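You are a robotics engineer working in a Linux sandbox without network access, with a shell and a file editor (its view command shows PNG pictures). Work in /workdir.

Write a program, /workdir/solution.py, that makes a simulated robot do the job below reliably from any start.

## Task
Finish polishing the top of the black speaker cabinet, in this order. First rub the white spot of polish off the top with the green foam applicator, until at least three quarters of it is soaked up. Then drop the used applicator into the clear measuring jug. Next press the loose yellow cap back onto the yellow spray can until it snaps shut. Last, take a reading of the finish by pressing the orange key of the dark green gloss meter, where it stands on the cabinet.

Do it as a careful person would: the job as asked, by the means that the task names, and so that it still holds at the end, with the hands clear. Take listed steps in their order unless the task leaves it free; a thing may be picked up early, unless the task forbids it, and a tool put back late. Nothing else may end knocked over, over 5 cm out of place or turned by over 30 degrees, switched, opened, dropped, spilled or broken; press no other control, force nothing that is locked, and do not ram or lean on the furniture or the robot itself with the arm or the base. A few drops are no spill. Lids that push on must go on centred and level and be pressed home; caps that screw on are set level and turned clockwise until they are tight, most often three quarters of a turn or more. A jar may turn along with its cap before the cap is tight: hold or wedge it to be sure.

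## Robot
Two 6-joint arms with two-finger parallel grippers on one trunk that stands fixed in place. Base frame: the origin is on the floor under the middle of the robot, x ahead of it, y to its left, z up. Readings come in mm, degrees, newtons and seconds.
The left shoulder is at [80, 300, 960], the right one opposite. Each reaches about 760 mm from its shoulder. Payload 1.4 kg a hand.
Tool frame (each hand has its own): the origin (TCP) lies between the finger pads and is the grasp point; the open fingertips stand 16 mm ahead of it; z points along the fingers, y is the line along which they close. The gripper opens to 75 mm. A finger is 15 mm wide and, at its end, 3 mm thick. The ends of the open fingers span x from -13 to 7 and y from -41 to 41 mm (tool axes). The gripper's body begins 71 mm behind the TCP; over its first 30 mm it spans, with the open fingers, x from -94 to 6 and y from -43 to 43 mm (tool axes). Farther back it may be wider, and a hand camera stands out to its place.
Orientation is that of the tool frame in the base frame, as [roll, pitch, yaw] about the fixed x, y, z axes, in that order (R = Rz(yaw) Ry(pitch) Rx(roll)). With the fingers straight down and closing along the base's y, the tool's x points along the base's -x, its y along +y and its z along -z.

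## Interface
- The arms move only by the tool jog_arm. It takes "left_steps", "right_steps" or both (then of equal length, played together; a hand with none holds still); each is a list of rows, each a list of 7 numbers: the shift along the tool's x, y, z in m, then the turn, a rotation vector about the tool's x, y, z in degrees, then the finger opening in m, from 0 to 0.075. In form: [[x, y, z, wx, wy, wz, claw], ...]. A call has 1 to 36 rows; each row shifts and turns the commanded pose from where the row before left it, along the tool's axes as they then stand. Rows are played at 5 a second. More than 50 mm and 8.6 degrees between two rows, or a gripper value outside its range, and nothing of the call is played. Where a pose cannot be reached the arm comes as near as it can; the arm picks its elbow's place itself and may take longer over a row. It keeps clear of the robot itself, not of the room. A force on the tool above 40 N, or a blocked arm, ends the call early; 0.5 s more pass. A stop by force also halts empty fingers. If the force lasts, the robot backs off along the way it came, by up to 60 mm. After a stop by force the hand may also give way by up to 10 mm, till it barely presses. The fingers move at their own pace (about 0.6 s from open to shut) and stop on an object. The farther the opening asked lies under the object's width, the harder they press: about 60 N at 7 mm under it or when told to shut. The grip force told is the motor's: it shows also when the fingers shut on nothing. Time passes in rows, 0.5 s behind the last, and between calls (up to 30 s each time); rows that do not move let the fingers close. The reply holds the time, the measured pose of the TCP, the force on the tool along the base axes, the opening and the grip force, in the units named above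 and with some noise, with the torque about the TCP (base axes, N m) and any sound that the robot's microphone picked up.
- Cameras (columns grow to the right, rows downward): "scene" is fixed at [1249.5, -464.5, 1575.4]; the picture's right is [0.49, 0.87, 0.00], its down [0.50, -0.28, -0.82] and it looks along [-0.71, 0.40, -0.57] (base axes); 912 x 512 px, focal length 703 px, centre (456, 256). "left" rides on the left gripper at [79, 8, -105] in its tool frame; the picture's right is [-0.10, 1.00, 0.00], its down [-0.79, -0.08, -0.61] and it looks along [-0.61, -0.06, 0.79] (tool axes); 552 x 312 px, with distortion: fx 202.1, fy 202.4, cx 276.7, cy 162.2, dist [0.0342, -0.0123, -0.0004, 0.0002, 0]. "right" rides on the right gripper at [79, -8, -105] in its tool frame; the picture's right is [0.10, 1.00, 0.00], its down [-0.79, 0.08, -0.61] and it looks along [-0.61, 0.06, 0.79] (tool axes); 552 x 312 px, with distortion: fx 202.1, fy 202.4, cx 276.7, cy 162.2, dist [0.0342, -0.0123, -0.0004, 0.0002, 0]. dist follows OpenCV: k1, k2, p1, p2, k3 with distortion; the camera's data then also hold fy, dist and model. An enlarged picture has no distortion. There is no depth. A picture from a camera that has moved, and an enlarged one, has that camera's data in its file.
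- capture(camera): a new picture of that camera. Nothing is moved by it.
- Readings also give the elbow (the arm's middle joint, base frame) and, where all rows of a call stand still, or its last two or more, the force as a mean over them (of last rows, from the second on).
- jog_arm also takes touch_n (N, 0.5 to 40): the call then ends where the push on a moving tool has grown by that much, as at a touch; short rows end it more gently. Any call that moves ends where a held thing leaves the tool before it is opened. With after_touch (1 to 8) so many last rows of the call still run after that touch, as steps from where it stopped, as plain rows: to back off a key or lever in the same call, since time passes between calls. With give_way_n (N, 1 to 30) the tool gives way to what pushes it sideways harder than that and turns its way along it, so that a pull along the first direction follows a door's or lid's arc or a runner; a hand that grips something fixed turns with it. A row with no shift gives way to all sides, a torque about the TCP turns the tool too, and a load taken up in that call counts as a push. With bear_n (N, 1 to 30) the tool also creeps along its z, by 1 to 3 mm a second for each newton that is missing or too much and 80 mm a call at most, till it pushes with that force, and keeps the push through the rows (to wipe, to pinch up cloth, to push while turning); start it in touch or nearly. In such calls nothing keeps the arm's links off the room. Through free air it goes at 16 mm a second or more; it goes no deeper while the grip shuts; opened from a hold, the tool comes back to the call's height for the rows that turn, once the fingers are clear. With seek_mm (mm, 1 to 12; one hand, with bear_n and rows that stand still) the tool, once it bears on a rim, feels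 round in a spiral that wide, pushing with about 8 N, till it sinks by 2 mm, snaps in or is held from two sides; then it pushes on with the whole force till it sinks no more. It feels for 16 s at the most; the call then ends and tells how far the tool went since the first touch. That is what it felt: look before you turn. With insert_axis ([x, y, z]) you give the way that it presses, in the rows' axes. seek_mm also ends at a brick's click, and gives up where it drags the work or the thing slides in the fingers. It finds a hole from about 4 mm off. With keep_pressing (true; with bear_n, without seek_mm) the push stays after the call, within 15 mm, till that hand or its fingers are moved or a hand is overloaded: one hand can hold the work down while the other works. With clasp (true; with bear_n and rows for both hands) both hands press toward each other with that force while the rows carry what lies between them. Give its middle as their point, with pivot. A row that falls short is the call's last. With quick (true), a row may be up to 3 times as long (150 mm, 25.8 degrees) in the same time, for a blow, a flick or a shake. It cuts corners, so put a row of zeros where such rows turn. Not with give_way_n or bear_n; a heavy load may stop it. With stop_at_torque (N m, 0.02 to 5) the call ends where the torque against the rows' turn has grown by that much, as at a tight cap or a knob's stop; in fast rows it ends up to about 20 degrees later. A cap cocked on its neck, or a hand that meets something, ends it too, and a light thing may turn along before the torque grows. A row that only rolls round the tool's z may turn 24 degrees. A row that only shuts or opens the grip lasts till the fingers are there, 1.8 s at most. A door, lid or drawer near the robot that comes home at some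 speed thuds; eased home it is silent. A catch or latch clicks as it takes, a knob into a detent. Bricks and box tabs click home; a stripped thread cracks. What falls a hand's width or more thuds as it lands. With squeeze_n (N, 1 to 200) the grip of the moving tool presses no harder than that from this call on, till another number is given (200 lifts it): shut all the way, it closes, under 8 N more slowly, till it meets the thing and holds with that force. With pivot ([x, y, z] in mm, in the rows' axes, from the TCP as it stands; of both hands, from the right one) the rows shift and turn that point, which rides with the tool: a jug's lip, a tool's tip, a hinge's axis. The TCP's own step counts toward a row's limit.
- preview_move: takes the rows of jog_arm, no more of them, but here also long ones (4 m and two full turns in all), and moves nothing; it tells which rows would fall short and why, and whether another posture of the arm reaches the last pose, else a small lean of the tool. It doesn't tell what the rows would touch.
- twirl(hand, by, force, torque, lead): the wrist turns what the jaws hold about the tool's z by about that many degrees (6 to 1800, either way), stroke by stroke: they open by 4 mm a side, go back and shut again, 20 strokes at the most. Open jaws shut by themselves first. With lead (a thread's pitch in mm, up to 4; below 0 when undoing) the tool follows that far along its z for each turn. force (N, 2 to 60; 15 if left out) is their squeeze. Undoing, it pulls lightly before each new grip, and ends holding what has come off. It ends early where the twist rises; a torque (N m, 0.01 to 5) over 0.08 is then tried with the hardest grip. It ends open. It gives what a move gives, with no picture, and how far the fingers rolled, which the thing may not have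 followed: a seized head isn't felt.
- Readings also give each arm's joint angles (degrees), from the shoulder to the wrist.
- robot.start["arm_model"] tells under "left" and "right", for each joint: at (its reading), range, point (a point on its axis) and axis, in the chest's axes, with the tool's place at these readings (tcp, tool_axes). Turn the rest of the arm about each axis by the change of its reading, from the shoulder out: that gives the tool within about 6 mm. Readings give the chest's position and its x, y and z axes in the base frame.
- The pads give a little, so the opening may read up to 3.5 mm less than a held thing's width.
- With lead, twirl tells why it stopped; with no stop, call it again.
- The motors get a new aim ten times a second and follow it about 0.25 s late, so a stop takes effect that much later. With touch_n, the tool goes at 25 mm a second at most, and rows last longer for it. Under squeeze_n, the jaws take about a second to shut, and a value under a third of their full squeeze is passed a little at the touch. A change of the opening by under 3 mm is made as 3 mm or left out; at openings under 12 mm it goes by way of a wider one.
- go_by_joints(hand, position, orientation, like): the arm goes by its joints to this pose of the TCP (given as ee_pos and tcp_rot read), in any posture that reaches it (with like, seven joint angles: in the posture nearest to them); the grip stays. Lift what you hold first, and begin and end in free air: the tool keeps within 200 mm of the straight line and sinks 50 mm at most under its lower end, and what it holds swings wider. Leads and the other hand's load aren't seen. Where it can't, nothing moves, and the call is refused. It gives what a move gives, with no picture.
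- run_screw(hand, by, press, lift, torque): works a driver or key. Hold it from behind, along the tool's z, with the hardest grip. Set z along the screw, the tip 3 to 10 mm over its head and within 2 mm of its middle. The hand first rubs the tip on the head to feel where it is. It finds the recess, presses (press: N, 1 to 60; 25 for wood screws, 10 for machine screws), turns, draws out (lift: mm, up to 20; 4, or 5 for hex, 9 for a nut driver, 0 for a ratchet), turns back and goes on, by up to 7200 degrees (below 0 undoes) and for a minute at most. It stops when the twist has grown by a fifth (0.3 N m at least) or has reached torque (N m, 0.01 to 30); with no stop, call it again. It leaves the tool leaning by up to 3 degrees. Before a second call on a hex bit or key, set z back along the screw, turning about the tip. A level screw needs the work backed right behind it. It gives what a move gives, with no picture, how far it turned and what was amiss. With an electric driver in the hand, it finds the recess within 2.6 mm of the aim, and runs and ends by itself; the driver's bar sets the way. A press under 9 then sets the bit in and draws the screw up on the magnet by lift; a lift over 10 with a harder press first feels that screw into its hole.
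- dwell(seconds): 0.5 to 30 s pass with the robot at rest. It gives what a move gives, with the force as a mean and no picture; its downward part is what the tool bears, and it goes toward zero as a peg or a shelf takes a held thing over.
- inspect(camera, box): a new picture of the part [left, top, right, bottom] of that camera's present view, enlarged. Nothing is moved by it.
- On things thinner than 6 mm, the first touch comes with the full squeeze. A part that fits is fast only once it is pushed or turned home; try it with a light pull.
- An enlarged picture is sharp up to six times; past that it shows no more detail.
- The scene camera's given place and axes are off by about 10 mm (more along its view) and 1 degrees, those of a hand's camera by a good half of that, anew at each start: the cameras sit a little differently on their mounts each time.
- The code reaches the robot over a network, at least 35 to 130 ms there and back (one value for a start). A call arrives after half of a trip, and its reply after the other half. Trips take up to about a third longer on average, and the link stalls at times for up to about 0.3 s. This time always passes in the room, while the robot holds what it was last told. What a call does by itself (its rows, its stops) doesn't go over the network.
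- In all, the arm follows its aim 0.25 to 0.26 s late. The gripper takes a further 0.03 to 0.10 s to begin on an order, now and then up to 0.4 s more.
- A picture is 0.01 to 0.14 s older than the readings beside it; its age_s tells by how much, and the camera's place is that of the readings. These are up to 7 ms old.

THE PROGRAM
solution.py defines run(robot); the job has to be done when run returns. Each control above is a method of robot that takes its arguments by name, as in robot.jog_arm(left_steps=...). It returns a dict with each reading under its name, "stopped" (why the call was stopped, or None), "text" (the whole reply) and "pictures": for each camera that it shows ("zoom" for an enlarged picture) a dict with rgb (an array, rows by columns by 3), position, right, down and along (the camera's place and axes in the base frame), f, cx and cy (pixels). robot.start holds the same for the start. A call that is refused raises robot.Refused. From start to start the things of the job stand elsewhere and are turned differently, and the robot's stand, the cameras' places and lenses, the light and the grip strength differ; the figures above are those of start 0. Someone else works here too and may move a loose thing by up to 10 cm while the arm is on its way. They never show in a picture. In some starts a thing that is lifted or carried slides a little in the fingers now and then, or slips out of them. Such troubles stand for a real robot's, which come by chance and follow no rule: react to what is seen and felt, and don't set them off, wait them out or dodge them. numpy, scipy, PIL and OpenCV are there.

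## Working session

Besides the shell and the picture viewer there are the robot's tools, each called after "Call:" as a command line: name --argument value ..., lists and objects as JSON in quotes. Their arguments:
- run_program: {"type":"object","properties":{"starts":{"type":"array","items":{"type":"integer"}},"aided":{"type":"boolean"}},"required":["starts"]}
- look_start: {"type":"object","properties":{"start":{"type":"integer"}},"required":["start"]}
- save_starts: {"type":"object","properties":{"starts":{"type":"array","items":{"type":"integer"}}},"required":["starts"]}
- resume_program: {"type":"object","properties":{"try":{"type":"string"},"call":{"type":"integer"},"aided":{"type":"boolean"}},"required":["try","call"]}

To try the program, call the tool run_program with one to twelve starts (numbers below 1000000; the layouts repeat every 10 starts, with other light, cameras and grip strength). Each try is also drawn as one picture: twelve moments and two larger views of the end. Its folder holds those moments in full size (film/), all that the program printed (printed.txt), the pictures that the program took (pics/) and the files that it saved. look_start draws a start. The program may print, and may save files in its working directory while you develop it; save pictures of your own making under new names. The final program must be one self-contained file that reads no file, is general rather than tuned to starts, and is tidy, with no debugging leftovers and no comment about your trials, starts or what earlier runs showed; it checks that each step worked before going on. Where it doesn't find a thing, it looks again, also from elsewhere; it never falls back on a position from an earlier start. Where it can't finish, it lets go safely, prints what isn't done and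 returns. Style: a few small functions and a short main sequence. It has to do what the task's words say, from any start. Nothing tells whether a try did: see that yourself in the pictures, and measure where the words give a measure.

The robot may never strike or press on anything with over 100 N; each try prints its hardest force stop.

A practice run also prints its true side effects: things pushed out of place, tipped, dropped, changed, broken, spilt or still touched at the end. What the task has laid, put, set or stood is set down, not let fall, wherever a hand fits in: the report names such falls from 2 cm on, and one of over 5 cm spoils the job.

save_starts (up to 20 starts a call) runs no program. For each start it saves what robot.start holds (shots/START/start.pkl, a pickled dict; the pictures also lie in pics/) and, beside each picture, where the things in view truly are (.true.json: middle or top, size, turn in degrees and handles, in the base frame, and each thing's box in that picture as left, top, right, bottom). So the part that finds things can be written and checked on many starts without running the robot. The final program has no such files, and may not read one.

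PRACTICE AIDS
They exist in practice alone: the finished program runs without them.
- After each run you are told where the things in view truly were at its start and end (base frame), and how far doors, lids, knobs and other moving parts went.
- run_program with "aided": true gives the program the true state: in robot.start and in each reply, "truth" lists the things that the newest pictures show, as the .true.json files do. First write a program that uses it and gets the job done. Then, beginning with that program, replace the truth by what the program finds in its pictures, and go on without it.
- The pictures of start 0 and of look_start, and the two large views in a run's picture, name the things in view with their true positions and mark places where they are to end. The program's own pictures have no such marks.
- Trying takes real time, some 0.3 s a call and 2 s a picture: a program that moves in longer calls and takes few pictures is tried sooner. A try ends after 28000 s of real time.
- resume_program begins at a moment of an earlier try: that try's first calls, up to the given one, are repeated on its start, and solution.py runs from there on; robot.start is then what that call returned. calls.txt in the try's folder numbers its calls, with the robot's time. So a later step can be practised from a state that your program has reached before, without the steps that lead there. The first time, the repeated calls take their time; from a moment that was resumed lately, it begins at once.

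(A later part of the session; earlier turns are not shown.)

```bash
cd /workdir && wc -l src/*.py && cat build.sh && cat src/a_core.py
```

```text
  628 src/a_core.py
  133 src/b_find.py
  291 src/c_job.py
 1052 total
#!/bin/sh
cd /workdir
if [ "$1" = final ]; then cat src/*.py > solution.py; else cat src/*.py dev/hook.py $1 > solution.py; fi
python3 -c "import ast;ast.parse(open('/workdir/solution.py').read())"
"""Wipe the polish off the cabinet, put the applicator in the jug, cap the can, take a gloss reading.

Lengths are in mm, angles in degrees, poses are 4 x 4 matrices. Cameras and arms are not quite where
they are said to be, so their errors are estimated along with the things' places, by fitting the
things' outlines to the pictures.
"""
from contextlib import contextmanager, suppress
from functools import cached_property
from itertools import product

import cv2
import numpy as np
from scipy import ndimage, signal
from scipy.spatial import ConvexHull
from scipy.spatial.transform import Rotation


class Failed(Exception):
    """A step cannot be finished."""


# ---------------------------------------------------------------- geometry

def frame(x=0.0, y=0.0, z=0.0, wx=0.0, wy=0.0, wz=0.0):
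    """The pose with this shift and this rotation vector."""
    pose = np.eye(4)
    pose[:3, :3] = cv2.Rodrigues(np.radians([wx, wy, wz]))[0]
    pose[:3, 3] = x, y, z
    return pose


def between(a, b):
    """The shift and the rotation vector that lead from pose a to pose b, in a's axes."""
    step = np.linalg.solve(a, b)
    return np.r_[step[:3, 3], Rotation.from_matrix(step[:3, :3]).as_rotvec(degrees=True)]


def placed(pose, points):
    return np.asarray(points) @ pose[:3, :3].T + pose[:3, 3]


def pointing(place, heading, tilt, roll=0.0):
    """A tool pose whose fingers point down, tilted outward along the heading."""
    return frame(*place, wz=heading) @ frame(wy=180 - tilt) @ frame(wz=roll)


def line(a, b, step, turn):
    """Poses from a (left out) straight to b, at most this step and this turn apart."""
    move = between(a, b)
    count = int(max(np.linalg.norm(move[:3]) / step, np.linalg.norm(move[3:]) / turn)) + 1
    return [a @ frame(*move * (i + 1) / count) for i in range(count)]


def divided(a, b, step):
    """The way from a to b as short steps, each in the axes that the one before leaves."""
    poses = line(a, b, step, 5)
    return list(map(between, [a] + poses, poses))


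def way_length(way):
    return np.linalg.norm(np.diff(np.array(way)[:, :3, 3], axis=0), axis=1).sum()


def turned(*profile, sides=48):
    """Corners of a round body, from its (radius, height) pairs."""
    angles = np.linspace(0, 2 * np.pi, sides, endpoint=False)
    return np.array([(r * np.cos(a), r * np.sin(a), z) for r, z in profile for a in angles])


def block(length, width, height, corner, edge):
    """Corners of a box with rounded upright corners and bevelled edges."""
    points = turned((corner - edge, 0), (corner, edge), (corner, height - edge), (corner - edge, height), sides=16)
    points = placed(frame(wz=11.25), points)
    return points + np.sign(points) * [length / 2 - corner, width / 2 - corner, 0]


def box(xs, ys, zs):
    return np.array(list(product(xs, ys, zs)), float)


class Solid:
    """A convex body, for finding what it hides and what comes near it."""

    def __init__(self, corners):
        self.corners = np.asarray(corners, float)
        self.faces = np.unique(ConvexHull(self.corners).equations.round(3), axis=0)

    @cached_property
    def points(self):
        a, b = (self.corners[i] for i in np.triu_indices(len(self.corners)))
        cloud = np.vstack([self.corners] + [a + (b - a) * share for share in (0.25, 0.5, 0.75)])
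        return cloud[np.unique(cloud // 14, axis=0, return_index=True)[1]]

    def heights(self, pose, points):
        return (points - pose[:3, 3]) @ (pose[:3, :3] @ self.faces[:, :3].T) + self.faces[:, 3]

    def distance(self, pose, points):
        return self.heights(pose, points).max(axis=-1)

    def hides(self, pose, eye, points, margin):
        start, end = self.heights(pose, eye) - margin, self.heights(pose, points) - margin
        crossing = start / (start - end + 1e-9)
        enter = np.where(start > end, crossing, 0).max(axis=1)
        return enter < np.where(start > end, 1, crossing).min(axis=1).clip(max=1)


# ---------------------------------------------------------------- the things and the hand

CAP_HEIGHT, CAN_SHOULDER, CAP_SEAT, CAN_HEIGHT, KEY_HEIGHT, JUG_HEIGHT = 52, 162, 164, 195, 69, 146
OPEN = 75
FINGERTIP = np.array([(7, 0.3, 16), (7, 3.2, 16), (-4.4, 0.3, 16), (-30, 0.8, -12), (7, 6.5, -2)])
OUTLINES = {
    "applicator": ("green", block(95, 65, 32, 8, 2)),
    "meter": ("teal", block(120, 46, 62, 6, 3)),
    "key": ("orange", turned((10, 62), (10, KEY_HEIGHT - 1), (9, KEY_HEIGHT))),
    "can": ("label", turned((27.3, 4), (27.3, CAN_SHOULDER))),
    "cap": ("yellow", turned((28.2, 0), (28.2, CAP_HEIGHT - 2.5), (26, CAP_HEIGHT))),
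    "fingertip a": ("dark", FINGERTIP + [0, OPEN / 2, 0]),
    "fingertip b": ("dark", (FINGERTIP + [0, OPEN / 2, 0]) * [1, -1, 1]),
}
THINGS, FINGERTIPS = ("applicator", "meter", "key", "can", "cap"), ("fingertip a", "fingertip b")
SOLIDS = {
    "applicator": Solid(box((-47, 47), (-32, 32), (0, 32))),
    "meter": Solid(box((-60, 60), (-23, 23), (0, 62))),
    "key": Solid(turned((10, 62), (10, KEY_HEIGHT), sides=8)),
    "can": Solid(turned((29, 0), (29, CAN_SHOULDER + 5), (9, CAN_HEIGHT), sides=12)),
    "cap": Solid(turned((29, 0), (29, CAP_HEIGHT), sides=12)),
    "jug": Solid(turned((49, 0), (61, JUG_HEIGHT), sides=16)),
}
FINGER = np.vstack([box((-5, 7), (0, 3), (16,)), box((-48, 7), (0, 15), (-31,)), box((-48, 8), (0, 28), (-55,))])
FINGERS = [Solid(FINGER), Solid(FINGER * [1, -1, 1])]
CARRIAGE = box((-94, 8), (-10, 29), (-72, -48))
CARRIAGES = [Solid(CARRIAGE), Solid(CARRIAGE * [1, -1, 1])]
HAND_BODY = [Solid(box((-94, 6), (-45, 45), (-90, -65))), Solid(turned((32, -205), (32, -90), sides=8) - [44, 0, 0])]
CAMERA_STALK = Solid(np.vstack([box((68, 101), (-22, 22), (-132, -100)), box((-15,), (-8, 8), (-128, -114))]))
COLOURS = {  # hue from, hue to, least saturation, least brightness as a share of the room's grey
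    "green": (92, 146, 0.18, 0.17), "teal": (148, 200, 0.18, 0.12),
    "yellow": (39, 66, 0.35, 0.31), "label": (39, 70, 0.35, 0.2), "orange": (16, 38, 0.45, 0.45),
}


def hand_parts(opening):
    """The gripper's solids with their poses in the tool frame."""
    sliding = [(solid, frame(y=sign * opening / 2))
               for pair in (FINGERS, CARRIAGES) for solid, sign in zip(pair, (1, -1))]
    return sliding + [(solid, frame()) for solid in HAND_BODY]


def outline(name, corners, pixels, eye, count=80):
    """Points on a convex thing's outline, in its own axes, and the outward normals in the picture."""
    def around(index, count):
        hull = index[cv2.convexHull(pixels[index].astype(np.float32), returnPoints=False).ravel()]
        ahead = np.roll(hull, -1)
        edge = pixels[ahead] - pixels[hull]
        length = np.linalg.norm(edge, axis=1) + 1e-9
        ends = np.cumsum(length)
        at = (np.arange(count) + 0.5) / count * ends[-1]
        i = np.searchsorted(ends, at)
        back = ((ends[i] - at) / length[i])[:, None]
        return corners[hull[i]] * back + corners[ahead[i]] * (1 - back), edge[i, ::-1] * [1, -1] / length[i, None]

    if name != "can":
        return around(np.arange(len(corners)), count)
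    points, normals = around(np.arange(len(corners)), 2 * count)
    # Only the label's two ends are yellow all round, and the dome hides the far side of its upper edge.
    kept = (points[:, 2] < 12) | (abs(points[:, 2] - (CAN_SHOULDER - 6)) < 5)
    rim, rim_normals = around(np.flatnonzero(corners[:, 2] == CAN_SHOULDER), count)
    near = rim[:, :2] @ eye[:2] > 9 * np.linalg.norm(eye[:2])
    return np.vstack([points[kept], rim[near]]), np.vstack([normals[kept], -rim_normals[near]])


# ---------------------------------------------------------------- pictures

def room_grey(rgb):
    """The colour that the room's light grey has in a camera."""
    pixels = rgb.reshape(-1, 3).astype(np.float32)
    bright = pixels.max(axis=1)
    grey = (bright - pixels.min(axis=1) < 0.16 * bright) & (bright > np.percentile(bright, 60)) & (bright < 250)
    return np.median(pixels[grey], axis=0)


def camera_pose(picture):
    pose = frame(*picture["position"])
    pose[:3, :3] = Rotation.from_matrix(np.column_stack([picture[k] for k in ("right", "down", "along")])).as_matrix()
    return pose


class View:
    """An undistorted picture, scaled so that the room's grey is 1."""

    def __init__(self, camera, picture, grey):
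        self.camera = camera
        self.f, self.centre = picture["f"], np.array([picture["cx"], picture["cy"]])
        self.size = np.array(picture["rgb"].shape[1::-1])
        self.rgb = cv2.GaussianBlur(picture["rgb"].astype(np.float32), (0, 0), 0.7) / grey
        hue, saturation, value = cv2.split(cv2.cvtColor(self.rgb, cv2.COLOR_RGB2HSV))
        self.masks = {name: (hue >= low) & (hue <= high) & (saturation > pale) & (value > dim)
                      for name, (low, high, pale, dim) in COLOURS.items()}
        self.masks["dark"] = (value < 0.5) & (saturation < 0.3)

    def project(self, eye, points):
        local = (points - eye[:3, 3]) @ eye[:3, :3]
        return local[..., :2] / np.maximum(local[..., 2:], 1) * self.f + self.centre

    def holds(self, pixels, border=3):
        return ((pixels > border) & (pixels < self.size - border)).all(axis=-1)

    def at(self, image, pixels):
        """The image's values at these pixels, blended between neighbours."""
        flat = (pixels - 0.5).astype(np.float32).reshape(-1, pixels.shape[-2], 2)
        values = cv2.remap(image.astype(np.float32), flat, None, cv2.INTER_LINEAR, borderMode=cv2.BORDER_REPLICATE)
        return values.reshape(pixels.shape[:-1] + image.shape[2:])

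    def match(self, colour, pixels, band):
        """The share of an outline's points that have the colour on their inner side only."""
        inner, outer = (np.rint(pixels + sign * band - 0.5).clip(0, self.size - 1).astype(int) for sign in (-1, 1))
        inner, outer = (self.masks[colour][side[..., 1], side[..., 0]] for side in (inner, outer))
        return (inner & ~outer & self.holds(pixels)).mean(axis=-1)

    def shifted(self, colour, pixels, normals, reach):
        """How far along each normal an outline lies when shifted as a whole; nan if it matches nowhere."""
        span = np.linspace(-reach, reach, 31)
        shifts = box(span, span, (0,))[:, :2]
        score = self.match(colour, pixels + shifts[:, None], normals * (1.5 + reach / 15))
        best = np.argmax(score - 0.15 * np.linalg.norm(shifts, axis=1) / reach)
        return normals @ shifts[best] + (0 if score[best] > 0.4 else np.nan)

    def edges(self, colour, pixels, normals, reach):
        """How far along each normal the colour ends, in pixels; nan where it doesn't within reach."""
        steps = np.arange(-int(reach.max()) - 5, int(reach.max()) + 6)
        rays = pixels[:, None] + normals[:, None] * steps[:, None]
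        drop = ndimage.correlate1d(self.at(self.masks[colour], rays), np.array([1, 1, 1, 0, -1, -1, -1]) / 3)
        drop[abs(steps) > reach[:, None]] = 0
        best = np.argmax(drop - 0.25 * abs(steps) / reach[:, None], axis=1)
        change = np.gradient(self.at(self.rgb, rays), axis=1)
        weight = (change ** 2).sum(axis=2) * (abs(steps - steps[best, None]) <= 2) + 1e-12
        return np.where(drop[np.arange(len(best)), best] > 0.6, weight @ steps / weight.sum(axis=1), np.nan)


# ---------------------------------------------------------------- the estimate

STANDING, NUDGED, IN_HAND = (40, 40, 0.3, 0.2, 0.2, 20), (2.5, 2.5, 0.1, 0.1, 0.1, 2), (3, 3, 3, 4, 4, 4)
SPREADS = {
    "scene camera": (8, 8, 12, 0.8, 0.8, 0.8), "top": (0.01, 0.01, 25, 0.01, 0.01, 0.01),
    **{side + part: spread for side in ("left", "right") for part, spread in (
        ("", (3, 3, 4, 0.5, 0.5, 0.5)), (" joints", (1, 1.8, 1.8, 2, 2, 2.2)), (" camera", (3, 3, 6, 0.4, 0.4, 0.4)))},
    **{name: STANDING for name in THINGS + ("jug",)},
}
ROW = {name: i for i, name in enumerate(SPREADS)}


class World:
    """A tree of poses. Each has a parent, a nominal pose in it and an estimated error of six numbers."""

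    def __init__(self, robot):
        self.robot, self.heard = robot, ""
        self.errors = np.zeros((len(SPREADS), 6))
        self.covariance = np.diag(np.square(np.ravel(list(SPREADS.values()))))
        self.start = robot.start["pictures"]
        self.grey = {camera: room_grey(picture["rgb"]) for camera, picture in self.start.items()}
        self.nodes = {"scene camera": (None, camera_pose(self.start["scene"])), "top": (None, frame(z=750))}
        self.arms = {side: Arm(self, side) for side in ("left", "right")}
        self.note(robot.start)
        for side in self.arms:
            self.nodes[side + " camera"] = side, np.linalg.solve(self.nodes[side][1], camera_pose(self.start[side]))

    def call(self, control, **arguments):
        try:
            reply = getattr(self.robot, control)(**arguments)
        except self.robot.Refused as refusal:
            raise Failed(f"{control} was refused ({refusal})") from refusal
        self.heard += "".join(row for row in reply["text"].splitlines() if row.startswith("heard"))
        return reply

    def note(self, reply):
        """Take in the arms' readings. The farther an arm went, the less its last correction counts."""
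        for side, arm in self.arms.items():
            arm.read(reply)
            if side in self.nodes:
                move = between(self.nodes[side][1], arm.reading)
                way = np.linalg.norm(move[:3]) + 4 * np.linalg.norm(move[3:])
                self.loosen(side, np.sqrt(way / 200) * np.array([1.5, 1.5, 1.5, 0.35, 0.35, 0.35]))
            self.nodes[side] = None, arm.reading

    def loosen(self, name, spread):
        rows = np.arange(6) + 6 * ROW[name]
        self.covariance[rows, rows] += np.square(spread)

    def put(self, name, pose, parent, spread):
        """Start a thing's estimate afresh, at this pose on the top or in a hand."""
        self.nodes[name] = parent, np.linalg.solve(self.pose(parent), pose)
        rows = np.arange(6) + 6 * ROW[name]
        self.errors[ROW[name]] = self.covariance[rows] = self.covariance[:, rows] = 0
        self.loosen(name, spread)

    def copy(self):
        return self.errors.copy(), self.covariance.copy(), dict(self.nodes)

    def restore(self, copy):
        self.errors, self.covariance, self.nodes = copy

    def pose(self, name, errors=None):
        errors = self.errors if errors is None else errors
        parent, nominal = self.nodes[name]
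        if name in self.arms:
            return nominal @ frame(*errors[ROW[name]] + self.arms[name].jacobian @ errors[ROW[name + " joints"]])
        pose = nominal @ frame(*errors[ROW[name]])
        return pose if parent is None else self.pose(parent, errors) @ pose
< truncated lines 318-370 >
...    prior, stiffness = self.errors.ravel().copy(), np.linalg.inv(self.covariance)
        for narrowing in (1, 0.4, 0.25, 0.15, 0.07, 0):
            found = [self.compare(view, name, narrowing) for view in views for name in names]
            if not found:
                return
            slopes, gaps, noise, tolerance = (np.concatenate(part) for part in zip(*found))
            step = np.zeros(prior.size)
            for _ in range(6):
                weighted = slopes.T / (12 * noise ** 2) / (1 + ((gaps - slopes @ step) / tolerance) ** 2)
                step = np.linalg.solve(stiffness + weighted @ slopes,
                                       weighted @ gaps - stiffness @ (self.errors.ravel() - prior))
            self.errors += step.reshape(-1, 6)
        self.covariance = np.linalg.inv(stiffness + weighted @ slopes)

    def compare(self, view, name, narrowing):
        """The gaps between an outline and the picture's edges, and how they change with the errors."""
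        node, camera = name if name in THINGS else view.camera, view.camera + " camera"
        points, normals, share = self.marks(view, name, self.pose(node))
        slopes = np.zeros((len(points), self.errors.size))
        if share < 0.1:
            return slopes[:0], np.zeros(0), np.zeros(0), np.zeros(0)

        def pixels(errors):
            return view.project(self.pose(camera, errors), placed(self.pose(node, errors), points))

        now = pixels(self.errors)
        for row, column in product(self.chain(node) | self.chain(camera), range(6)):
            errors = self.errors.copy()
            errors[row, column] += 0.01
            slopes[:, 6 * row + column] = ((pixels(errors) - now) * normals).sum(axis=1) / 0.01
        scale = view.f / np.linalg.norm(placed(self.pose(node), points) - self.place(camera), axis=1)
        noise = 0.3 + 0.25 * scale
        spread = np.sqrt(((slopes @ self.covariance) * slopes).sum(axis=1))
        reach = np.maximum(np.minimum(3 * spread, 40 * scale + 15) * narrowing, 2 + scale)
        if narrowing == 1:
            gaps = view.shifted(OUTLINES[name][0], now, normals, reach.max())
        else:
            gaps = view.edges(OUTLINES[name][0], now, normals, reach)
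        met = ~np.isnan(gaps)
        return slopes[met], gaps[met], noise[met], np.maximum(reach / 3, 1.5 * noise)[met]

    def chain(self, name):
        """The rows of the errors that a pose depends on."""
        if name is None:
            return set()
        return {ROW[name], ROW.get(name + " joints", ROW[name])} | self.chain(self.nodes[name][0])

    def support(self, view, name):
        """The share of a thing's outline that should show in the view, and the share that is found there."""
        pose = self.pose(name if name in THINGS else view.camera)
        points, normals, share = self.marks(view, name, pose)
        if share < 0.1:
            return 0, 0
        eye, points = self.pose(view.camera + " camera"), placed(pose, points)
        reach = 1.5 + 1.5 * view.f / np.linalg.norm(points - eye[:3, 3], axis=1)
        gaps = view.edges(OUTLINES[name][0], view.project(eye, points), normals, reach)
        return share, share * np.mean(~np.isnan(gaps))

    def search(self, view, name):
        """The best match for a thing standing anywhere: the share of its outline found, and its pose."""
        colour, corners = OUTLINES[name]
        level = self.place(name)[2] if name in self.nodes else self.top
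        eye, mask = self.pose(view.camera + " camera"), view.masks[colour]
        rows, columns = np.nonzero(cv2.erode(mask.astype(np.uint8), np.ones((3, 3))))
        rays = np.c_[(np.c_[columns, rows] - view.centre) / view.f, np.ones(len(rows))] @ eye[:3, :3].T
        depth = (level + corners[:, 2].mean() - eye[2, 3]) / np.minimum(rays[:, 2], -1e-3)
        feet = eye[:2, 3] + rays[:, :2] * depth[:, None]
        cells, counts = np.unique(feet[(feet[:, 0] > 150) & (np.hypot(*feet.T) < 1000)] // 48, axis=0, return_counts=True)
        shifts = box(np.arange(-24, 24, 3), np.arange(-24, 24, 3), (0,))
        others = [self.place(other) for other in (["meter"] if name == "key" else set(THINGS) - {name, "key"})
                  if other in self.nodes and self.nodes[other][0] == "top"]
        best = 0, None
        for cell, yaw in product(cells[np.argsort(-counts)[:14]], range(-90, 90, 6 if colour in ("green", "teal") else 180)):
            pose = frame(*(cell + 0.5) * 48, level, wz=yaw)
            points, normals = outline(name, corners, view.project(eye, placed(pose, corners)),
                                      np.linalg.solve(pose, eye)[:3, 3], 40)
            pixels = view.project(eye, placed(pose, points) + shifts[:, None])
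            band = normals * (1 + 2.5 * view.f / np.linalg.norm(pose[:3, 3] - eye[:3, 3]))
            score = view.match(colour, pixels, band)
            for other in others:
                score[(np.linalg.norm(pose[:3, 3] + shifts - other, axis=1) < 45) != (name == "key")] = 0
            if score.max() > best[0]:
                score[self.hidden(view.camera, placed(pose, corners.mean(axis=0)) + shifts, but=(name,))] = 0
            if score.max() > best[0]:
                best = score.max(), frame(*shifts[score.argmax()]) @ pose
        return best


# ---------------------------------------------------------------- the arms

LEVER = np.array([1, 1, 1, 4, 4, 4])  # a degree counts as much as 4 mm
FRICTION = np.array([0.15, 0.45, 0.4, 0.18, 0.2, 0.15])  # how far each joint trails its command
STIFFNESS = np.array([85, 85, 85, 12, 12, 12]) * 1000 * np.radians(1) ** 2  # N m per radian, in N mm per square degree


def joint_turn(jacobian, step, damping=0.005):
    """The joints' turns that make this step of the tool. Damping shortens the parts that need large turns."""
    weighted = jacobian.T * LEVER ** 2
    return np.linalg.solve(weighted @ jacobian + damping * np.eye(6), weighted @ step)


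class Arm:
    def __init__(self, world, side):
        self.world, self.side = world, side
        model, moving = world.robot.start["arm_model"][side], [0, 1, 3, 4, 5, 6]
        chest = np.array(world.robot.start["chest position"])
        self.home, self.limits, axes, pivots = (np.array(model[k])[moving] for k in ("at", "range", "axis", "point"))
        self.axes, self.pivots = axes / np.linalg.norm(axes, axis=1, keepdims=True), pivots + chest
        self.tool = frame(*model["tcp"] + chest)
        self.tool[:3, :3] = Rotation.from_matrix(np.transpose(model["tool_axes"])).as_matrix()
        self.grip, self.lag, self.taken_from = OPEN, np.zeros(6), None

    def read(self, reply):
        self.reading = frame(*reply[self.side + "_ee_pos"])
        self.reading[:3, :3] = Rotation.from_euler("xyz", reply[self.side + "_tcp_rot"], degrees=True).as_matrix()
        self.joints = np.delete(reply[self.side + "_joint angles"], 2)
        self.opening, self.force = reply[self.side + "_gripper_width"], np.array(reply[self.side + "_wrist_force"])
        self.jacobian = self.forward(self.joints)[1]

    @property
    def pose(self):
        return self.world.pose(self.side)

    @property
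    def load(self):
        """The name of the thing in the hand, if there is one."""
        return next((name for name, (parent, _) in self.world.nodes.items() if parent == self.side and name in THINGS), None)

    def forward(self, joints):
        """The tool's pose, its change with each joint in its own axes, and the joints' places."""
        link, axes, pivots = np.eye(4), [], []
        for axis, pivot, angle in zip(self.axes, self.pivots, joints - self.home):
            axes.append(link[:3, :3] @ axis)
            pivots.append(placed(link, pivot))
            turn = frame(*pivot, *axis * angle)
            turn[:3, 3] -= turn[:3, :3] @ pivot
            link = link @ turn
        tool, axes, pivots = link @ self.tool, np.array(axes), np.array(pivots)
        swing = np.radians(np.cross(axes, tool[:3, 3] - pivots))
        return tool, np.hstack([swing @ tool[:3, :3], axes @ tool[:3, :3]]).T, pivots

    def solve(self, goal, joints):
        """The joint angles that reach the goal with some reserve, and the joints' places; else None."""
        low, high = self.limits[:, 0] + [4, 4, 18, 4, 4, 4], self.limits[:, 1] - 4
        for _ in range(12):
            tool, jacobian, pivots = self.forward(joints)
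            miss = between(tool, goal)
            if np.linalg.norm(miss * LEVER) < 1.5:
                return joints, pivots
            step = joint_turn(jacobian, miss)
            joints = np.clip(joints + step / max(1, abs(step).max() / 30), low, high)
        return None

    def as_read(self, goal):
        """What the readings will say when the tool truly is at the goal."""
        joints, _ = self.solve(goal, self.joints) or (self.joints, None)
        errors = self.world.errors
        error = errors[ROW[self.side]] + self.forward(joints)[1] @ errors[ROW[self.side + " joints"]]
        return goal @ np.linalg.inv(frame(*error))

    def room(self, way, touching=(), opening=None, loaded=True, enough=-np.inf):
        """The least distance between arm and things along these poses. A stretched elbow counts as little room."""
        world, joints, least = self.world, self.joints, 30
        parts = hand_parts(self.opening if opening is None else opening) + [(CAMERA_STALK, frame())]
        if loaded and self.load:
            parts.append((SOLIDS[self.load], np.linalg.solve(self.pose, world.pose(self.load))))
        hand = np.vstack([placed(pose, solid.points) for solid, pose in parts])
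        things = [(SOLIDS[name], world.pose(name)) for name in SOLIDS
                  if name in world.nodes and name not in (*touching, self.load)]
        for pose in way[:1] + [pose for a, b in zip(way, way[1:]) for pose in line(a, b, 18, 8)]:
            solution = self.solve(pose, joints)
            if solution is None:
                return -100
            joints, pivots = solution
            points, links = placed(pose, hand), np.linspace(pivots[2], pivots[3], 7)
            least = min([least, joints[2] - 22] + [solid.distance(at, points).min() for solid, at in things]
                        + [solid.distance(at, links).min() - 45 for solid, at in things])
            if "top" not in touching:
                least = min(least, points[:, 2].min() - world.top)
            if least <= enough:
                break
        return least

    def send(self, steps, **options):
        """Shift and turn the commanded pose by these steps, in the tool's axes."""
        rows = [[*(step[:3] / 1000).tolist(), *step[3:].tolist(), self.grip / 1000] for step in steps]
        for first in range(0, len(rows), 36):
            reply = self.world.call("jog_arm", **{self.side + "_steps": rows[first:first + 36]}, **options)
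            self.world.note(reply)
            if reply["stopped"]:
                raise Failed(f"the {self.side} arm was stopped ({reply['stopped']})")

    def play(self, poses):
        """Run through these poses. A joint that reverses is sent farther by as much as it trails."""
        poses, steps, joints = [self.as_read(pose) for pose in poses], [], self.joints
        for a, b in zip([self.reading] + poses, poses):
            for step in divided(a, b, 20):
                jacobian = self.forward(joints)[1]
                turn = joint_turn(jacobian, step)
                lag = np.where(abs(turn) > 0.25, np.sign(turn) * FRICTION, self.lag)
                steps.append(step + jacobian @ (lag - self.lag))
                joints, self.lag = joints + turn, lag
        self.send(steps)

    def settle(self, goal, within=1.3):
        """Go straight to the goal and work off what friction leaves of the way."""
        self.play(line(self.pose, goal, 10, 3))
        for _ in range(8):
            miss, before = between(self.pose, goal), self.reading
            if np.linalg.norm(miss) < within:
                break
            step = 0.8 * self.jacobian @ joint_turn(self.jacobian, miss, 3) / max(1, np.linalg.norm(miss) / 12)
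            self.send([step])
            unmade = joint_turn(self.jacobian, step - between(before, self.reading))
            self.lag = np.clip(self.lag + unmade, -1.5 * FRICTION, 1.5 * FRICTION)

    def set_grip(self, opening, **options):
        self.grip = opening
        self.send(np.zeros((2, 6)), **options)

    @contextmanager
    def pressing(self, forces, enough):
        """Push straight down with each of these forces in turn, till it is enough, and ease off afterwards.

        The joints are springs, so the command leads by what they yield; the tool's place and attitude are held.
        """
        start, aim, borne = self.pose, self.reading, 0
        for force in forces:
            down = np.r_[-self.pose[2, :3], 0, 0, 0]
            miss = between(self.pose, start)
            step = 0.6 * (miss - down * (down @ miss)).clip(-4, 4)
            step += self.jacobian @ (self.jacobian.T @ down / STIFFNESS) * (force - borne)
            self.send([step / 2] * 2)
            aim, borne = aim @ frame(*step), force
            if enough():
                break
        lead = between(self.reading, aim)
        yield
        self.send(divided(frame(*lead), frame(), 12))

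    def climbs(self, pose, level, needed):
        """The ways up from a pose, straight or bending toward the shoulder, that have the needed room, with their room."""
        inward = self.pivots[0, :2] - pose[:2, 3]
        bends = [(0, 0), *product((60, 130), (0, 0.6))]
        for up, (back, share) in product({0, 40, 80, 140, 200, max(level, 0), max(level + 30, 0)}, bends):
            way = [pose, frame(z=share * up) @ pose, frame(*inward / np.linalg.norm(inward) * back, up) @ pose]
            room = self.room(way, enough=needed)
            if room > needed:
                yield way, room, back

    def travel(self, goal):
        """Go to the goal by a short way that keeps clear of everything, and with a load keeps over the cabinet."""
        start = self.pose
        rise, wanted = goal[2, 3] - start[2, 3], min(22, self.room([start]) - 2, self.room([goal]) - 2)
        best, most = None, min(3, wanted - 3)
        ways = [(up + down[::-1], min(room_up, room_down), max(back_up, back_down) * bool(self.load))
                for (up, room_up, back_up), (down, room_down, back_down)
                in product(self.climbs(start, rise, most), self.climbs(goal, -rise, most))]
        for way, room, _ in sorted(ways, key=lambda entry: (entry[2], way_length(entry[0]))):
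            if room > most and (room := min(room, self.room(way[2:4], enough=most))) > most:
                best, most = way, room
            if best and most >= wanted:
                break
        if best is None:
            raise Failed(f"the {self.side} arm finds no clear way")
        for last, pose in zip(best, best[1:]):
            if not np.allclose(last, pose):
                self.play(line(self.pose, pose, 60, 15))
```

```bash
cd /workdir && cat src/b_find.py
```

```text
# ---------------------------------------------------------------- finding things

def map_grid(middle, half, pitch):
    xs, ys = (np.arange(m - h, m + h, pitch) for m, h in zip(middle, half))
    return np.dstack(np.meshgrid(xs, ys, indexing="ij"))


WORK_AREA = map_grid((550, 100), (300, 600), 1.5)


def level_map(world, view, grid, height):
    """The view as a map of the level plane at this height over the top, and where that map is valid."""
    points = np.dstack([grid, np.full(grid.shape[:2], world.top + height)])
    pixels, coarse = view.project(world.pose(view.camera + " camera"), points), points[::4, ::4]
    hidden = world.hidden(view.camera, coarse.reshape(-1, 3)).reshape(coarse.shape[:2])
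    hidden = cv2.resize(hidden.astype(np.float32), grid.shape[1::-1]) > 0
    return view.at(view.rgb, pixels), view.holds(pixels) & ~hidden


def ring_match(rgb, valid, radius):
    """For each pixel, how well the edges around it follow a circle of this radius."""
    slope = cv2.Sobel(rgb, -1, 1, 0) / 8 + 1j * cv2.Sobel(rgb, -1, 0, 1) / 8
    grain, energy = (ndimage.gaussian_filter(part.sum(axis=2), 0.7) for part in (slope ** 2, abs(slope) ** 2))
    span = np.arange(-int(radius) - 4, int(radius) + 5)
    offset = span + 1j * span[:, None]
    ring = np.exp(-(abs(offset) - radius) ** 2 / 2)
    kernel = ring / ring.sum() * np.exp(-2j * np.angle(offset))
    return signal.fftconvolve(valid * grain / (energy + 0.012 ** 2), kernel, mode="same").real


def locate_jug(world, views):
    """The clear jug shows as two rings, its rim over its foot. Says whether it was seen."""
    known = "jug" in world.nodes
    grid = map_grid(world.place("jug"), (190, 190), 1.5) if known else WORK_AREA
    scores = [sum(weight * ring_match(*level_map(world, view, grid, height), radius / 1.5)
                  for radius, height, weight in ((59, JUG_HEIGHT - 1, 0.65), (47.5, 3, 0.35))) for view in views]
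    scores = [ndimage.gaussian_filter(ndimage.maximum_filter(score, 3), 1) for score in scores]
    total = sum(score.clip(0) ** 2 for score in scores)
    if known:
        total[np.linalg.norm(grid - world.place("jug")[:2], axis=2) < 8] *= 1.4
    best = np.unravel_index(total.argmax(), total.shape)
    seen = max(score[best] for score in scores) > 0.33
    if seen:
        world.put("jug", frame(*grid[best], world.top), "top", NUDGED)
    return seen


def green_in_jug(world, views):
    """The most green that a view shows in the jug's mouth, in square mm. What lies behind its wall looks paler."""
    grid = map_grid(world.place("jug"), (55, 55), 1.5)
    mouth = np.linalg.norm(grid - world.place("jug")[:2], axis=2) < 55
    maps = [level_map(world, view, grid, JUG_HEIGHT) for view in views]
    return max(np.sum(mouth & valid & (rgb[..., 1] > 1.25 * rgb[..., ::2].max(axis=2))) for rgb, valid in maps) * 1.5 ** 2


def whiteness(world, view, grid):
    """How white the top is at these places; nan where the view doesn't show it."""
    rgb, valid = level_map(world, view, grid, 0.5)
    return np.where(valid, rgb.min(axis=2), np.nan)


def locate_spot(world, views):
    """The places that the white spot covers, or None. Unlike glare, it is white in every view that shows it."""
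    maps = np.array([whiteness(world, view, WORK_AREA) for view in views])
    white = np.where(np.isfinite(maps).sum(axis=0) > 1, np.fmin.reduce(maps), 0.4)
    among = cv2.convexHull(world.corners(*SOLIDS)[:, :2].astype(np.float32))
    labels, _ = ndimage.label(ndimage.binary_opening(white > 0.55, iterations=2))
    best, most = None, 0.3
    for label in np.flatnonzero(abs(np.bincount(labels.ravel()) * 1.5 ** 2 - 2000) < 1650):
        spot = labels == label
        away = ndimage.distance_transform_edt(~spot)
        contrast = np.median(white[spot]) - np.percentile(white[(away > 3) & (away < 7)], 85)
        outside = -cv2.pointPolygonTest(among, WORK_AREA[spot].mean(axis=0).tolist(), True)
        if contrast > most and outside < 60 and np.ptp(WORK_AREA[spot], axis=0).max() < 80:
            best, most = WORK_AREA[spot], contrast
    return best


def polish_left(world, spot):
    """How much whiter the spot is than the top around it, from 0 to 1, in the view with the least glare on it."""
    grid = map_grid(spot.mean(axis=0), (45, 45), 1.5)
    away = np.linalg.norm(grid[:, :, None] - spot, axis=-1).min(axis=-1)
    least = 1
    for camera in ("scene", *world.arms):
        white = whiteness(world, world.view(camera, np.c_[spot, np.full(len(spot), world.top)], 30), grid)
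        top = np.percentile(white[(away > 4) & (away < 9)], 40)
        if top < 0.5 and np.isfinite(white[away < 9]).all():
            least = min(least, (white[away < 1.5].clip(top, 1).mean() - top) / (1 - top))
    return least


def agreement(world, views, name):
    """How much of a thing's outline is found, of what the views should show; nan if they show too little."""
    share, found = np.sum([world.support(view, name) for view in views], axis=0)
    return found / share if share > 0.25 else np.nan


def locate(world, views):
    """Update all estimates, searching for whatever isn't where it was. Returns the things seen."""
    loose = [name for name in THINGS if name not in world.nodes or world.nodes[name][0] not in SOLIDS]
    known, before = [name for name in loose if name in world.nodes], world.copy()
    world.fit(views, known)
    doubted = {name: agreement(world, views, name) if name in known else 0 for name in loose}
    doubted = {name: agreed for name, agreed in doubted.items() if agreed < 0.6}
    if doubted:
        world.restore(before)
        world.fit(views, [name for name in known if name not in doubted])
    for name, agreed in doubted.items():
        before = world.copy()
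        if name in known and world.nodes[name][0] != "top":
            world.loosen(name, (10, 10, 10, 12, 12, 12))
        else:
            score, pose = max((world.search(view, name) for view in views), key=lambda found: found[0])
            if score > 0.4:
                world.put(name, pose, "top", STANDING)
        if name in world.nodes:
            world.fit(views, [name])
            if not agreement(world, views, name) > max(0.5, agreed - 0.05):
                world.restore(before)
    seen = {name for name in loose if name in world.nodes and agreement(world, views, name) > 0.5}
    return seen | {"jug"} if locate_jug(world, views) else seen


def look(world, *cameras, close=()):
    """Update the estimates from new pictures, with enlarged ones of the things named in close."""
    close = [name for name in close if name in world.nodes]
    for name in close:
        world.loosen(name, NUDGED if world.nodes[name][0] == "top" else IN_HAND)
    views = [world.view("scene", world.corners(*SOLIDS), 90)] + [world.view(camera) for camera in cameras]
    views += [world.view(camera, world.corners(*close)) for camera in ("scene", *cameras) if close]
    return locate(world, views), views
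```

```bash
cd /workdir && cat src/c_job.py | head -420
```

```text
# ---------------------------------------------------------------- looking round and picking up

def bearing(arm, place):
    """The heading from the arm's shoulder to a place."""
    x, y = place[:2] - arm.pivots[0, :2]
    return np.degrees(np.arctan2(y, x))


def nearer(world, place):
    return min(world.arms.values(), key=lambda arm: np.linalg.norm(arm.pivots[0, :2] - place[:2]))


def attitude(pose):
    """The heading and the tilt of a tool pose."""
    return np.degrees(np.arctan2(-pose[0, 1], pose[1, 1])), np.degrees(np.arctan2(-pose[2, 0], -pose[2, 2]))


def backed(pose, up, back):
    return frame(z=up) @ pose @ frame(z=-back)


def choose(arm, ways, what, wanted, **options):
    """The first of these ways that has the wanted room, else the one with the most."""
    best, most = None, -3
    for way in ways:
        room = arm.room(way, enough=most, **options)
        if room > most:
            best, most = way, room
        if most >= wanted:
            break
    if best is None:
        raise Failed(f"the {arm.side} arm has no room to {what}")
    return best


def stand_back(world, arm, place, turn=0, back=170):
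    """Bring a hand to where it is clear of everything and its camera overlooks this place."""
    heading = bearing(arm, place) + turn
    foot = frame(*place[:2], world.top, wz=heading)
    poses = [[pointing(placed(foot, (ahead - back, 0, up)), heading, tilt)]
             for up, ahead, tilt in product((250, 290), (0, 50, -50, 100, -100), (25, 35))]
    arm.travel(choose(arm, poses, "stand back", 28)[0])


def survey(world):
    """Find the things and the spot, and tune the estimates of the cameras and arms on them."""
    locate(world, [world.view("scene")])
    look(world, *world.arms)
    for arm in world.arms.values():
        arm.play([backed(arm.pose, max(0, world.top + 240 - arm.pose[2, 3]), 0)])
    for turn in (0, 20, -20):
        for arm, names in zip(world.arms.values(), (("applicator", "jug"), ("can", "cap"))):
            corners = world.corners(*names) if set(names) & set(world.nodes) else arm.pivots[:1] + [480, 0, 0]
            stand_back(world, arm, corners.mean(axis=0), turn)
            tips = placed(arm.pose, np.vstack([OUTLINES[tip][1] for tip in FINGERTIPS]))
            world.fit([world.view(arm.side, tips)], FINGERTIPS)
        seen, views = look(world, *world.arms)
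        spot = locate_spot(world, views) if seen == set(SOLIDS) else None
        if spot is not None:
            return spot
    raise Failed("not everything could be found")


def find(world, arm, name):
    """See a thing afresh; if it doesn't show from here, look from elsewhere."""
    for turn in (None, 0, 25, -25):
        if turn is not None:
            stand_back(world, arm, world.corners(name if name in world.nodes else "meter").mean(axis=0), turn)
        if name in look(world, arm.side, close=[name])[0]:
            return
    raise Failed(f"the {name} is not to be seen")


def close_in(world, arm, name, way):
    """Go along a way that ends at a thing, looking before each leg. Returns the end, corrected by what was seen."""
    relative = [np.linalg.solve(world.pose(name), pose) for pose in way]
    arm.travel(way[0])
    for here, there in zip(relative, relative[1:]):
        find(world, arm, name)
        if np.linalg.norm(between(arm.pose, world.pose(name) @ here)) > 20:
            raise Failed(f"the {name} is not where it was")
        goal = world.pose(name) @ there
        arm.settle(goal, 2)
    return goal


def holds(world, arm):
    """Whether the load is still between the fingers; if it has slipped out, it has to be found again."""
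    if arm.load and arm.opening < 20:
        del world.nodes[arm.load]
    return bool(arm.load)


def take(world, arm, name, approaches, squeeze, wanted):
    """Pick a thing up, unless it is in the hand already, and see how it sits there."""
    if not holds(world, arm):
        arm.set_grip(OPEN)
        if name not in world.nodes:
            find(world, arm, name)
        way = choose(arm, approaches(world, arm), f"take the {name}", wanted, touching=(name, "top"))
        grasp = close_in(world, arm, name, way)
        arm.set_grip(0, squeeze_n=squeeze)
        arm.taken_from = world.pose(name)
        world.put(name, arm.taken_from, arm.side, IN_HAND)
        arm.play([grasp @ np.linalg.solve(way[-1], pose) for pose in way[-2::-1]])
    if not holds(world, arm) or name not in look(world, arm.side, close=[name])[0]:
        raise Failed(f"the {name} is not held well")


# ---------------------------------------------------------------- the four steps

def ways_to_applicator(world, arm):
    """Ways to a grasp across its width, leaning aside more and more in case something stands close."""
    pose = world.pose("applicator")
    lengthwise = np.degrees(np.arctan2(pose[1, 0], pose[0, 0]))
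    heading = lengthwise - 180 * round((lengthwise - bearing(arm, pose[:3, 3])) / 180)
    for tilt, lean, shift in product((45, 35, 25), (0, 4, -4, 8, -8, 13, -13), (0, -12, 12)):
        leaning = frame(*pose[:3, 3], wz=heading) @ frame(shift, 0, 21 + abs(lean) / 2, wx=lean)
        grasp = leaning @ pointing((0, 0, 0), 0, tilt)
        yield [backed(grasp, 35, 55), backed(grasp, 12, 25), grasp]


def wipe_spot(world, spot):
    arm = nearer(world, (spot.mean(axis=0) + world.place("jug")[:2]) / 2)
    take(world, arm, "applicator", ways_to_applicator, squeeze=9, wanted=7)
    heading, tilt = attitude(arm.pose)
    offset = np.linalg.solve(frame(*arm.pose[:3, 3], wz=heading), world.pose("applicator"))[:3, 3]
    oval = np.array([(22 * np.sin(a), 17 * np.cos(a), 0) for a in np.linspace(0, 2 * np.pi, 13)])
    ways = ([frame(*spot.mean(axis=0), world.top, wz=heading + turn) @ pointing(size * point - offset, 0, tilt + more) for point in oval]
            for more, size, turn in product((0, 10), (1, 0.6), (0, 15, -15, 30, -30, 50, -50)))
    way = choose(arm, ways, "rub the spot", 8, touching=("top",))
    arm.travel(backed(way[0], 35, 0))
    arm.settle(way[0], 4)
    with arm.pressing((2, 3.5, 4.5), lambda: arm.pose[2, 3] < world.top + 20):
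        sunk = frame(z=arm.pose[2, 3] - way[0][2, 3])
        arm.play([sunk @ pose for pose in way[1:]] * 10)
    arm.play([backed(way[0], 50, 0)])
    for up, back in ((70, 35), (50, 70), (80, 70)):
        arm.travel(backed(way[0], up, back))
        look(world, arm.side)
        if polish_left(world, spot) < 0.08:
            return
    raise Failed("too much polish is left")


def drop_poses(world, arm):
    """Tool poses that hold the applicator end down, close over the jug's mouth, the best first."""
    jug, held = world.place("jug"), np.linalg.solve(arm.pose, world.pose("applicator"))
    hand = np.vstack([placed(pose, solid.corners) for solid, pose in hand_parts(OPEN)])
    ranked = []
    for turn, tilt, roll in product(range(-80, 81, 20), range(30, 101, 10), range(-180, 180, 20)):
        pose = pointing((0, 0, 0), bearing(arm, jug) + turn, tilt, roll)
        slant, middle = np.degrees(np.arccos(abs((pose @ held)[2, 0]))), placed(pose @ held, (0, 0, 16))
        up = JUG_HEIGHT + 10 - placed(pose, hand)[:, 2].min()
        if slant < 48:
            cost = up + middle[2] + 1.5 * slant + np.linalg.norm(between(arm.pose, pose)[3:]) / 4
            ranked.append((cost, frame(*jug + [*-middle[:2], up]) @ pose))
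    return [pose for _, pose in sorted(ranked, key=lambda entry: entry[0])]


def drop_applicator(world):
    arm = next((arm for arm in world.arms.values() if arm.load), nearer(world, world.place("jug")))
    take(world, arm, "applicator", ways_to_applicator, squeeze=9, wanted=7)
    ways = ([backed(pose, 60, 0), pose] for pose in drop_poses(world, arm))
    above, pose = choose(arm, ways, "reach over the jug", 8, opening=OPEN, loaded=False)
    arm.travel(above)
    if not {"applicator", "jug"} <= look(world, arm.side, close=["applicator", "jug"])[0]:
        raise Failed("the applicator and the jug are not both to be seen")
    middle = placed(pose @ np.linalg.solve(arm.pose, world.pose("applicator")), (0, 0, 16))
    miss = world.place("jug")[:2] - middle[:2]
    if np.linalg.norm(miss) > 25:
        raise Failed("the jug is not where it was")
    arm.settle(frame(*miss) @ pose, 3)
    arm.set_grip(OPEN)
    world.put("applicator", world.pose("jug") @ frame(-16, 0, 52, wy=90), "jug", NUDGED)
    arm.play([above])
    for turn in (0, 25, -25):
        stand_back(world, arm, world.place("jug"), turn, back=40)
        if green_in_jug(world, look(world, arm.side, close=["jug"])[1]) > 300:
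            return stand_back(world, arm, world.place("jug"))
    del world.nodes["applicator"]
    raise Failed("the applicator is not in the jug")


def ways_to_cap(world, arm):
    """Ways down to a grasp, turned aside more and more, as the can may stand close."""
    place = world.place("cap") + [0, 0, 33]
    entries = ((80, 0), (55, 35), (55, -35))
    for (up, aside), turn, tilt in product(entries, sorted(range(-66, 67, 3), key=abs), (36, 44, 32, 28, 24, 20)):
        grasp = pointing(place, bearing(arm, place) + turn, tilt)
        yield [backed(grasp, up, abs(aside) / 3) @ frame(y=aside), backed(grasp, 42, 0), grasp]


def over_can(world, arm, height, heading):
    """The tool pose that holds the cap level, with its rim at this height on the can's axis."""
    grip = np.linalg.solve(world.pose("cap"), arm.pose)
    return frame(*world.place("can") + [0, 0, height], wz=heading - attitude(grip)[0]) @ grip


def cap_can(world):
    arm = nearer(world, world.place("can"))
    take(world, arm, "cap", ways_to_cap, squeeze=18, wanted=16)
    ways = ([over_can(world, arm, height, bearing(arm, world.place("can")) + turn) for height in (CAN_HEIGHT + 25, CAP_SEAT)]
            for turn in (0, 15, -15, 30, -30))
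    above = choose(arm, ways, "reach over the can", 16, touching=("can",))[0]
    heading = attitude(above)[0]
    arm.travel(above)
    world.heard = ""
    for height in (CAN_HEIGHT + 6, CAN_HEIGHT - 12, CAP_SEAT + 2):
        if not {"cap", "can"} <= look(world, arm.side, close=["cap", "can"])[0]:
            raise Failed("the cap and the can are not both to be seen")
        goal = over_can(world, arm, height, heading)
        if np.linalg.norm((goal - arm.pose)[:2, 3]) > (25 if height > CAN_HEIGHT else 10):
            raise Failed("the cap is not over the can")
        arm.settle(goal)
    arm.set_grip(0, squeeze_n=45)
    with suppress(Failed), arm.pressing(range(2, 33, 2), lambda: "snap" in world.heard):
        pass
    if "snap" not in world.heard:
        raise Failed("the cap did not snap shut")
    arm.set_grip(OPEN)
    world.put("cap", frame(*world.place("can") + [0, 0, CAP_SEAT]), "top", NUDGED)
    world.put("can", world.pose("can"), "cap", NUDGED)
    arm.play([backed(arm.pose, 55, 30)])


def take_reading(world):
    arm = nearer(world, world.place("key"))
    key = world.place("key") + [0, 0, KEY_HEIGHT]
    pokes = (pointing(key, bearing(arm, key) + turn, tilt) @ frame(-7, 0, -16)
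             for turn, tilt in product(sorted(range(-66, 67, 6), key=abs), (36, 44, 52, 28)))
    ways = ([backed(poke, 50, 10), backed(poke, 15, 0), backed(poke, 1, 0)] for poke in pokes)
    way = choose(arm, ways, "reach the key", 16, touching=("key", "meter"), opening=0)
    arm.set_grip(0, squeeze_n=20)
    world.heard = ""
    close_in(world, arm, "key", way)
    with arm.pressing(np.arange(1.5, 11, 1.5), lambda: "click" in world.heard):
        world.note(world.call("dwell", seconds=0.5))
    arm.play([way[0]])
    if "click" not in world.heard:
        raise Failed("the key did not click")
    stand_back(world, arm, key)


# ---------------------------------------------------------------- the job

def persist(step, world, *arguments):
    """Do a step, beginning it again from what the pictures then show when something goes wrong."""
    for tries_left in range(6, -1, -1):
        try:
            return step(world, *arguments)
        except Failed as failure:
            print("setback:", failure)
            if not tries_left:
                raise
            world.note(world.call("dwell", seconds=1.5))
            for arm in world.arms.values():
                holds(world, arm)
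                if arm.pose[2, 3] < world.top + CAN_HEIGHT + 40:
                    arm.play([backed(arm.pose, 45, 0)])


def let_go(world, arm):
    """Set any load down where it was taken from, and bring the hand clear."""
    if holds(world, arm):
        name = arm.load
        home = arm.taken_from @ np.linalg.solve(world.pose(name), arm.pose)
        arm.travel(backed(home, 35, 0))
        arm.settle(home)
        arm.set_grip(OPEN)
        world.put(name, arm.taken_from, "top", NUDGED)
        arm.play([backed(home, 50, 30)])
    stand_back(world, arm, arm.pivots[0] + [480, 0, 0])


def run(robot):
    world = World(robot)
    left_to_do = ["wipe off the polish", "drop the applicator into the jug", "cap the can", "take the reading"]
    try:
        spot = persist(survey, world)
        for step in (lambda world: wipe_spot(world, spot), drop_applicator, cap_can, take_reading):
            persist(step, world)
            left_to_do.pop(0)
        print("All four steps are done.")
    except Failed as failure:
        print(f"Stopped, as {failure}. Not done: {'; '.join(left_to_do)}.")
        for arm in world.arms.values():
            with suppress(Failed):
                let_go(world, arm)
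```

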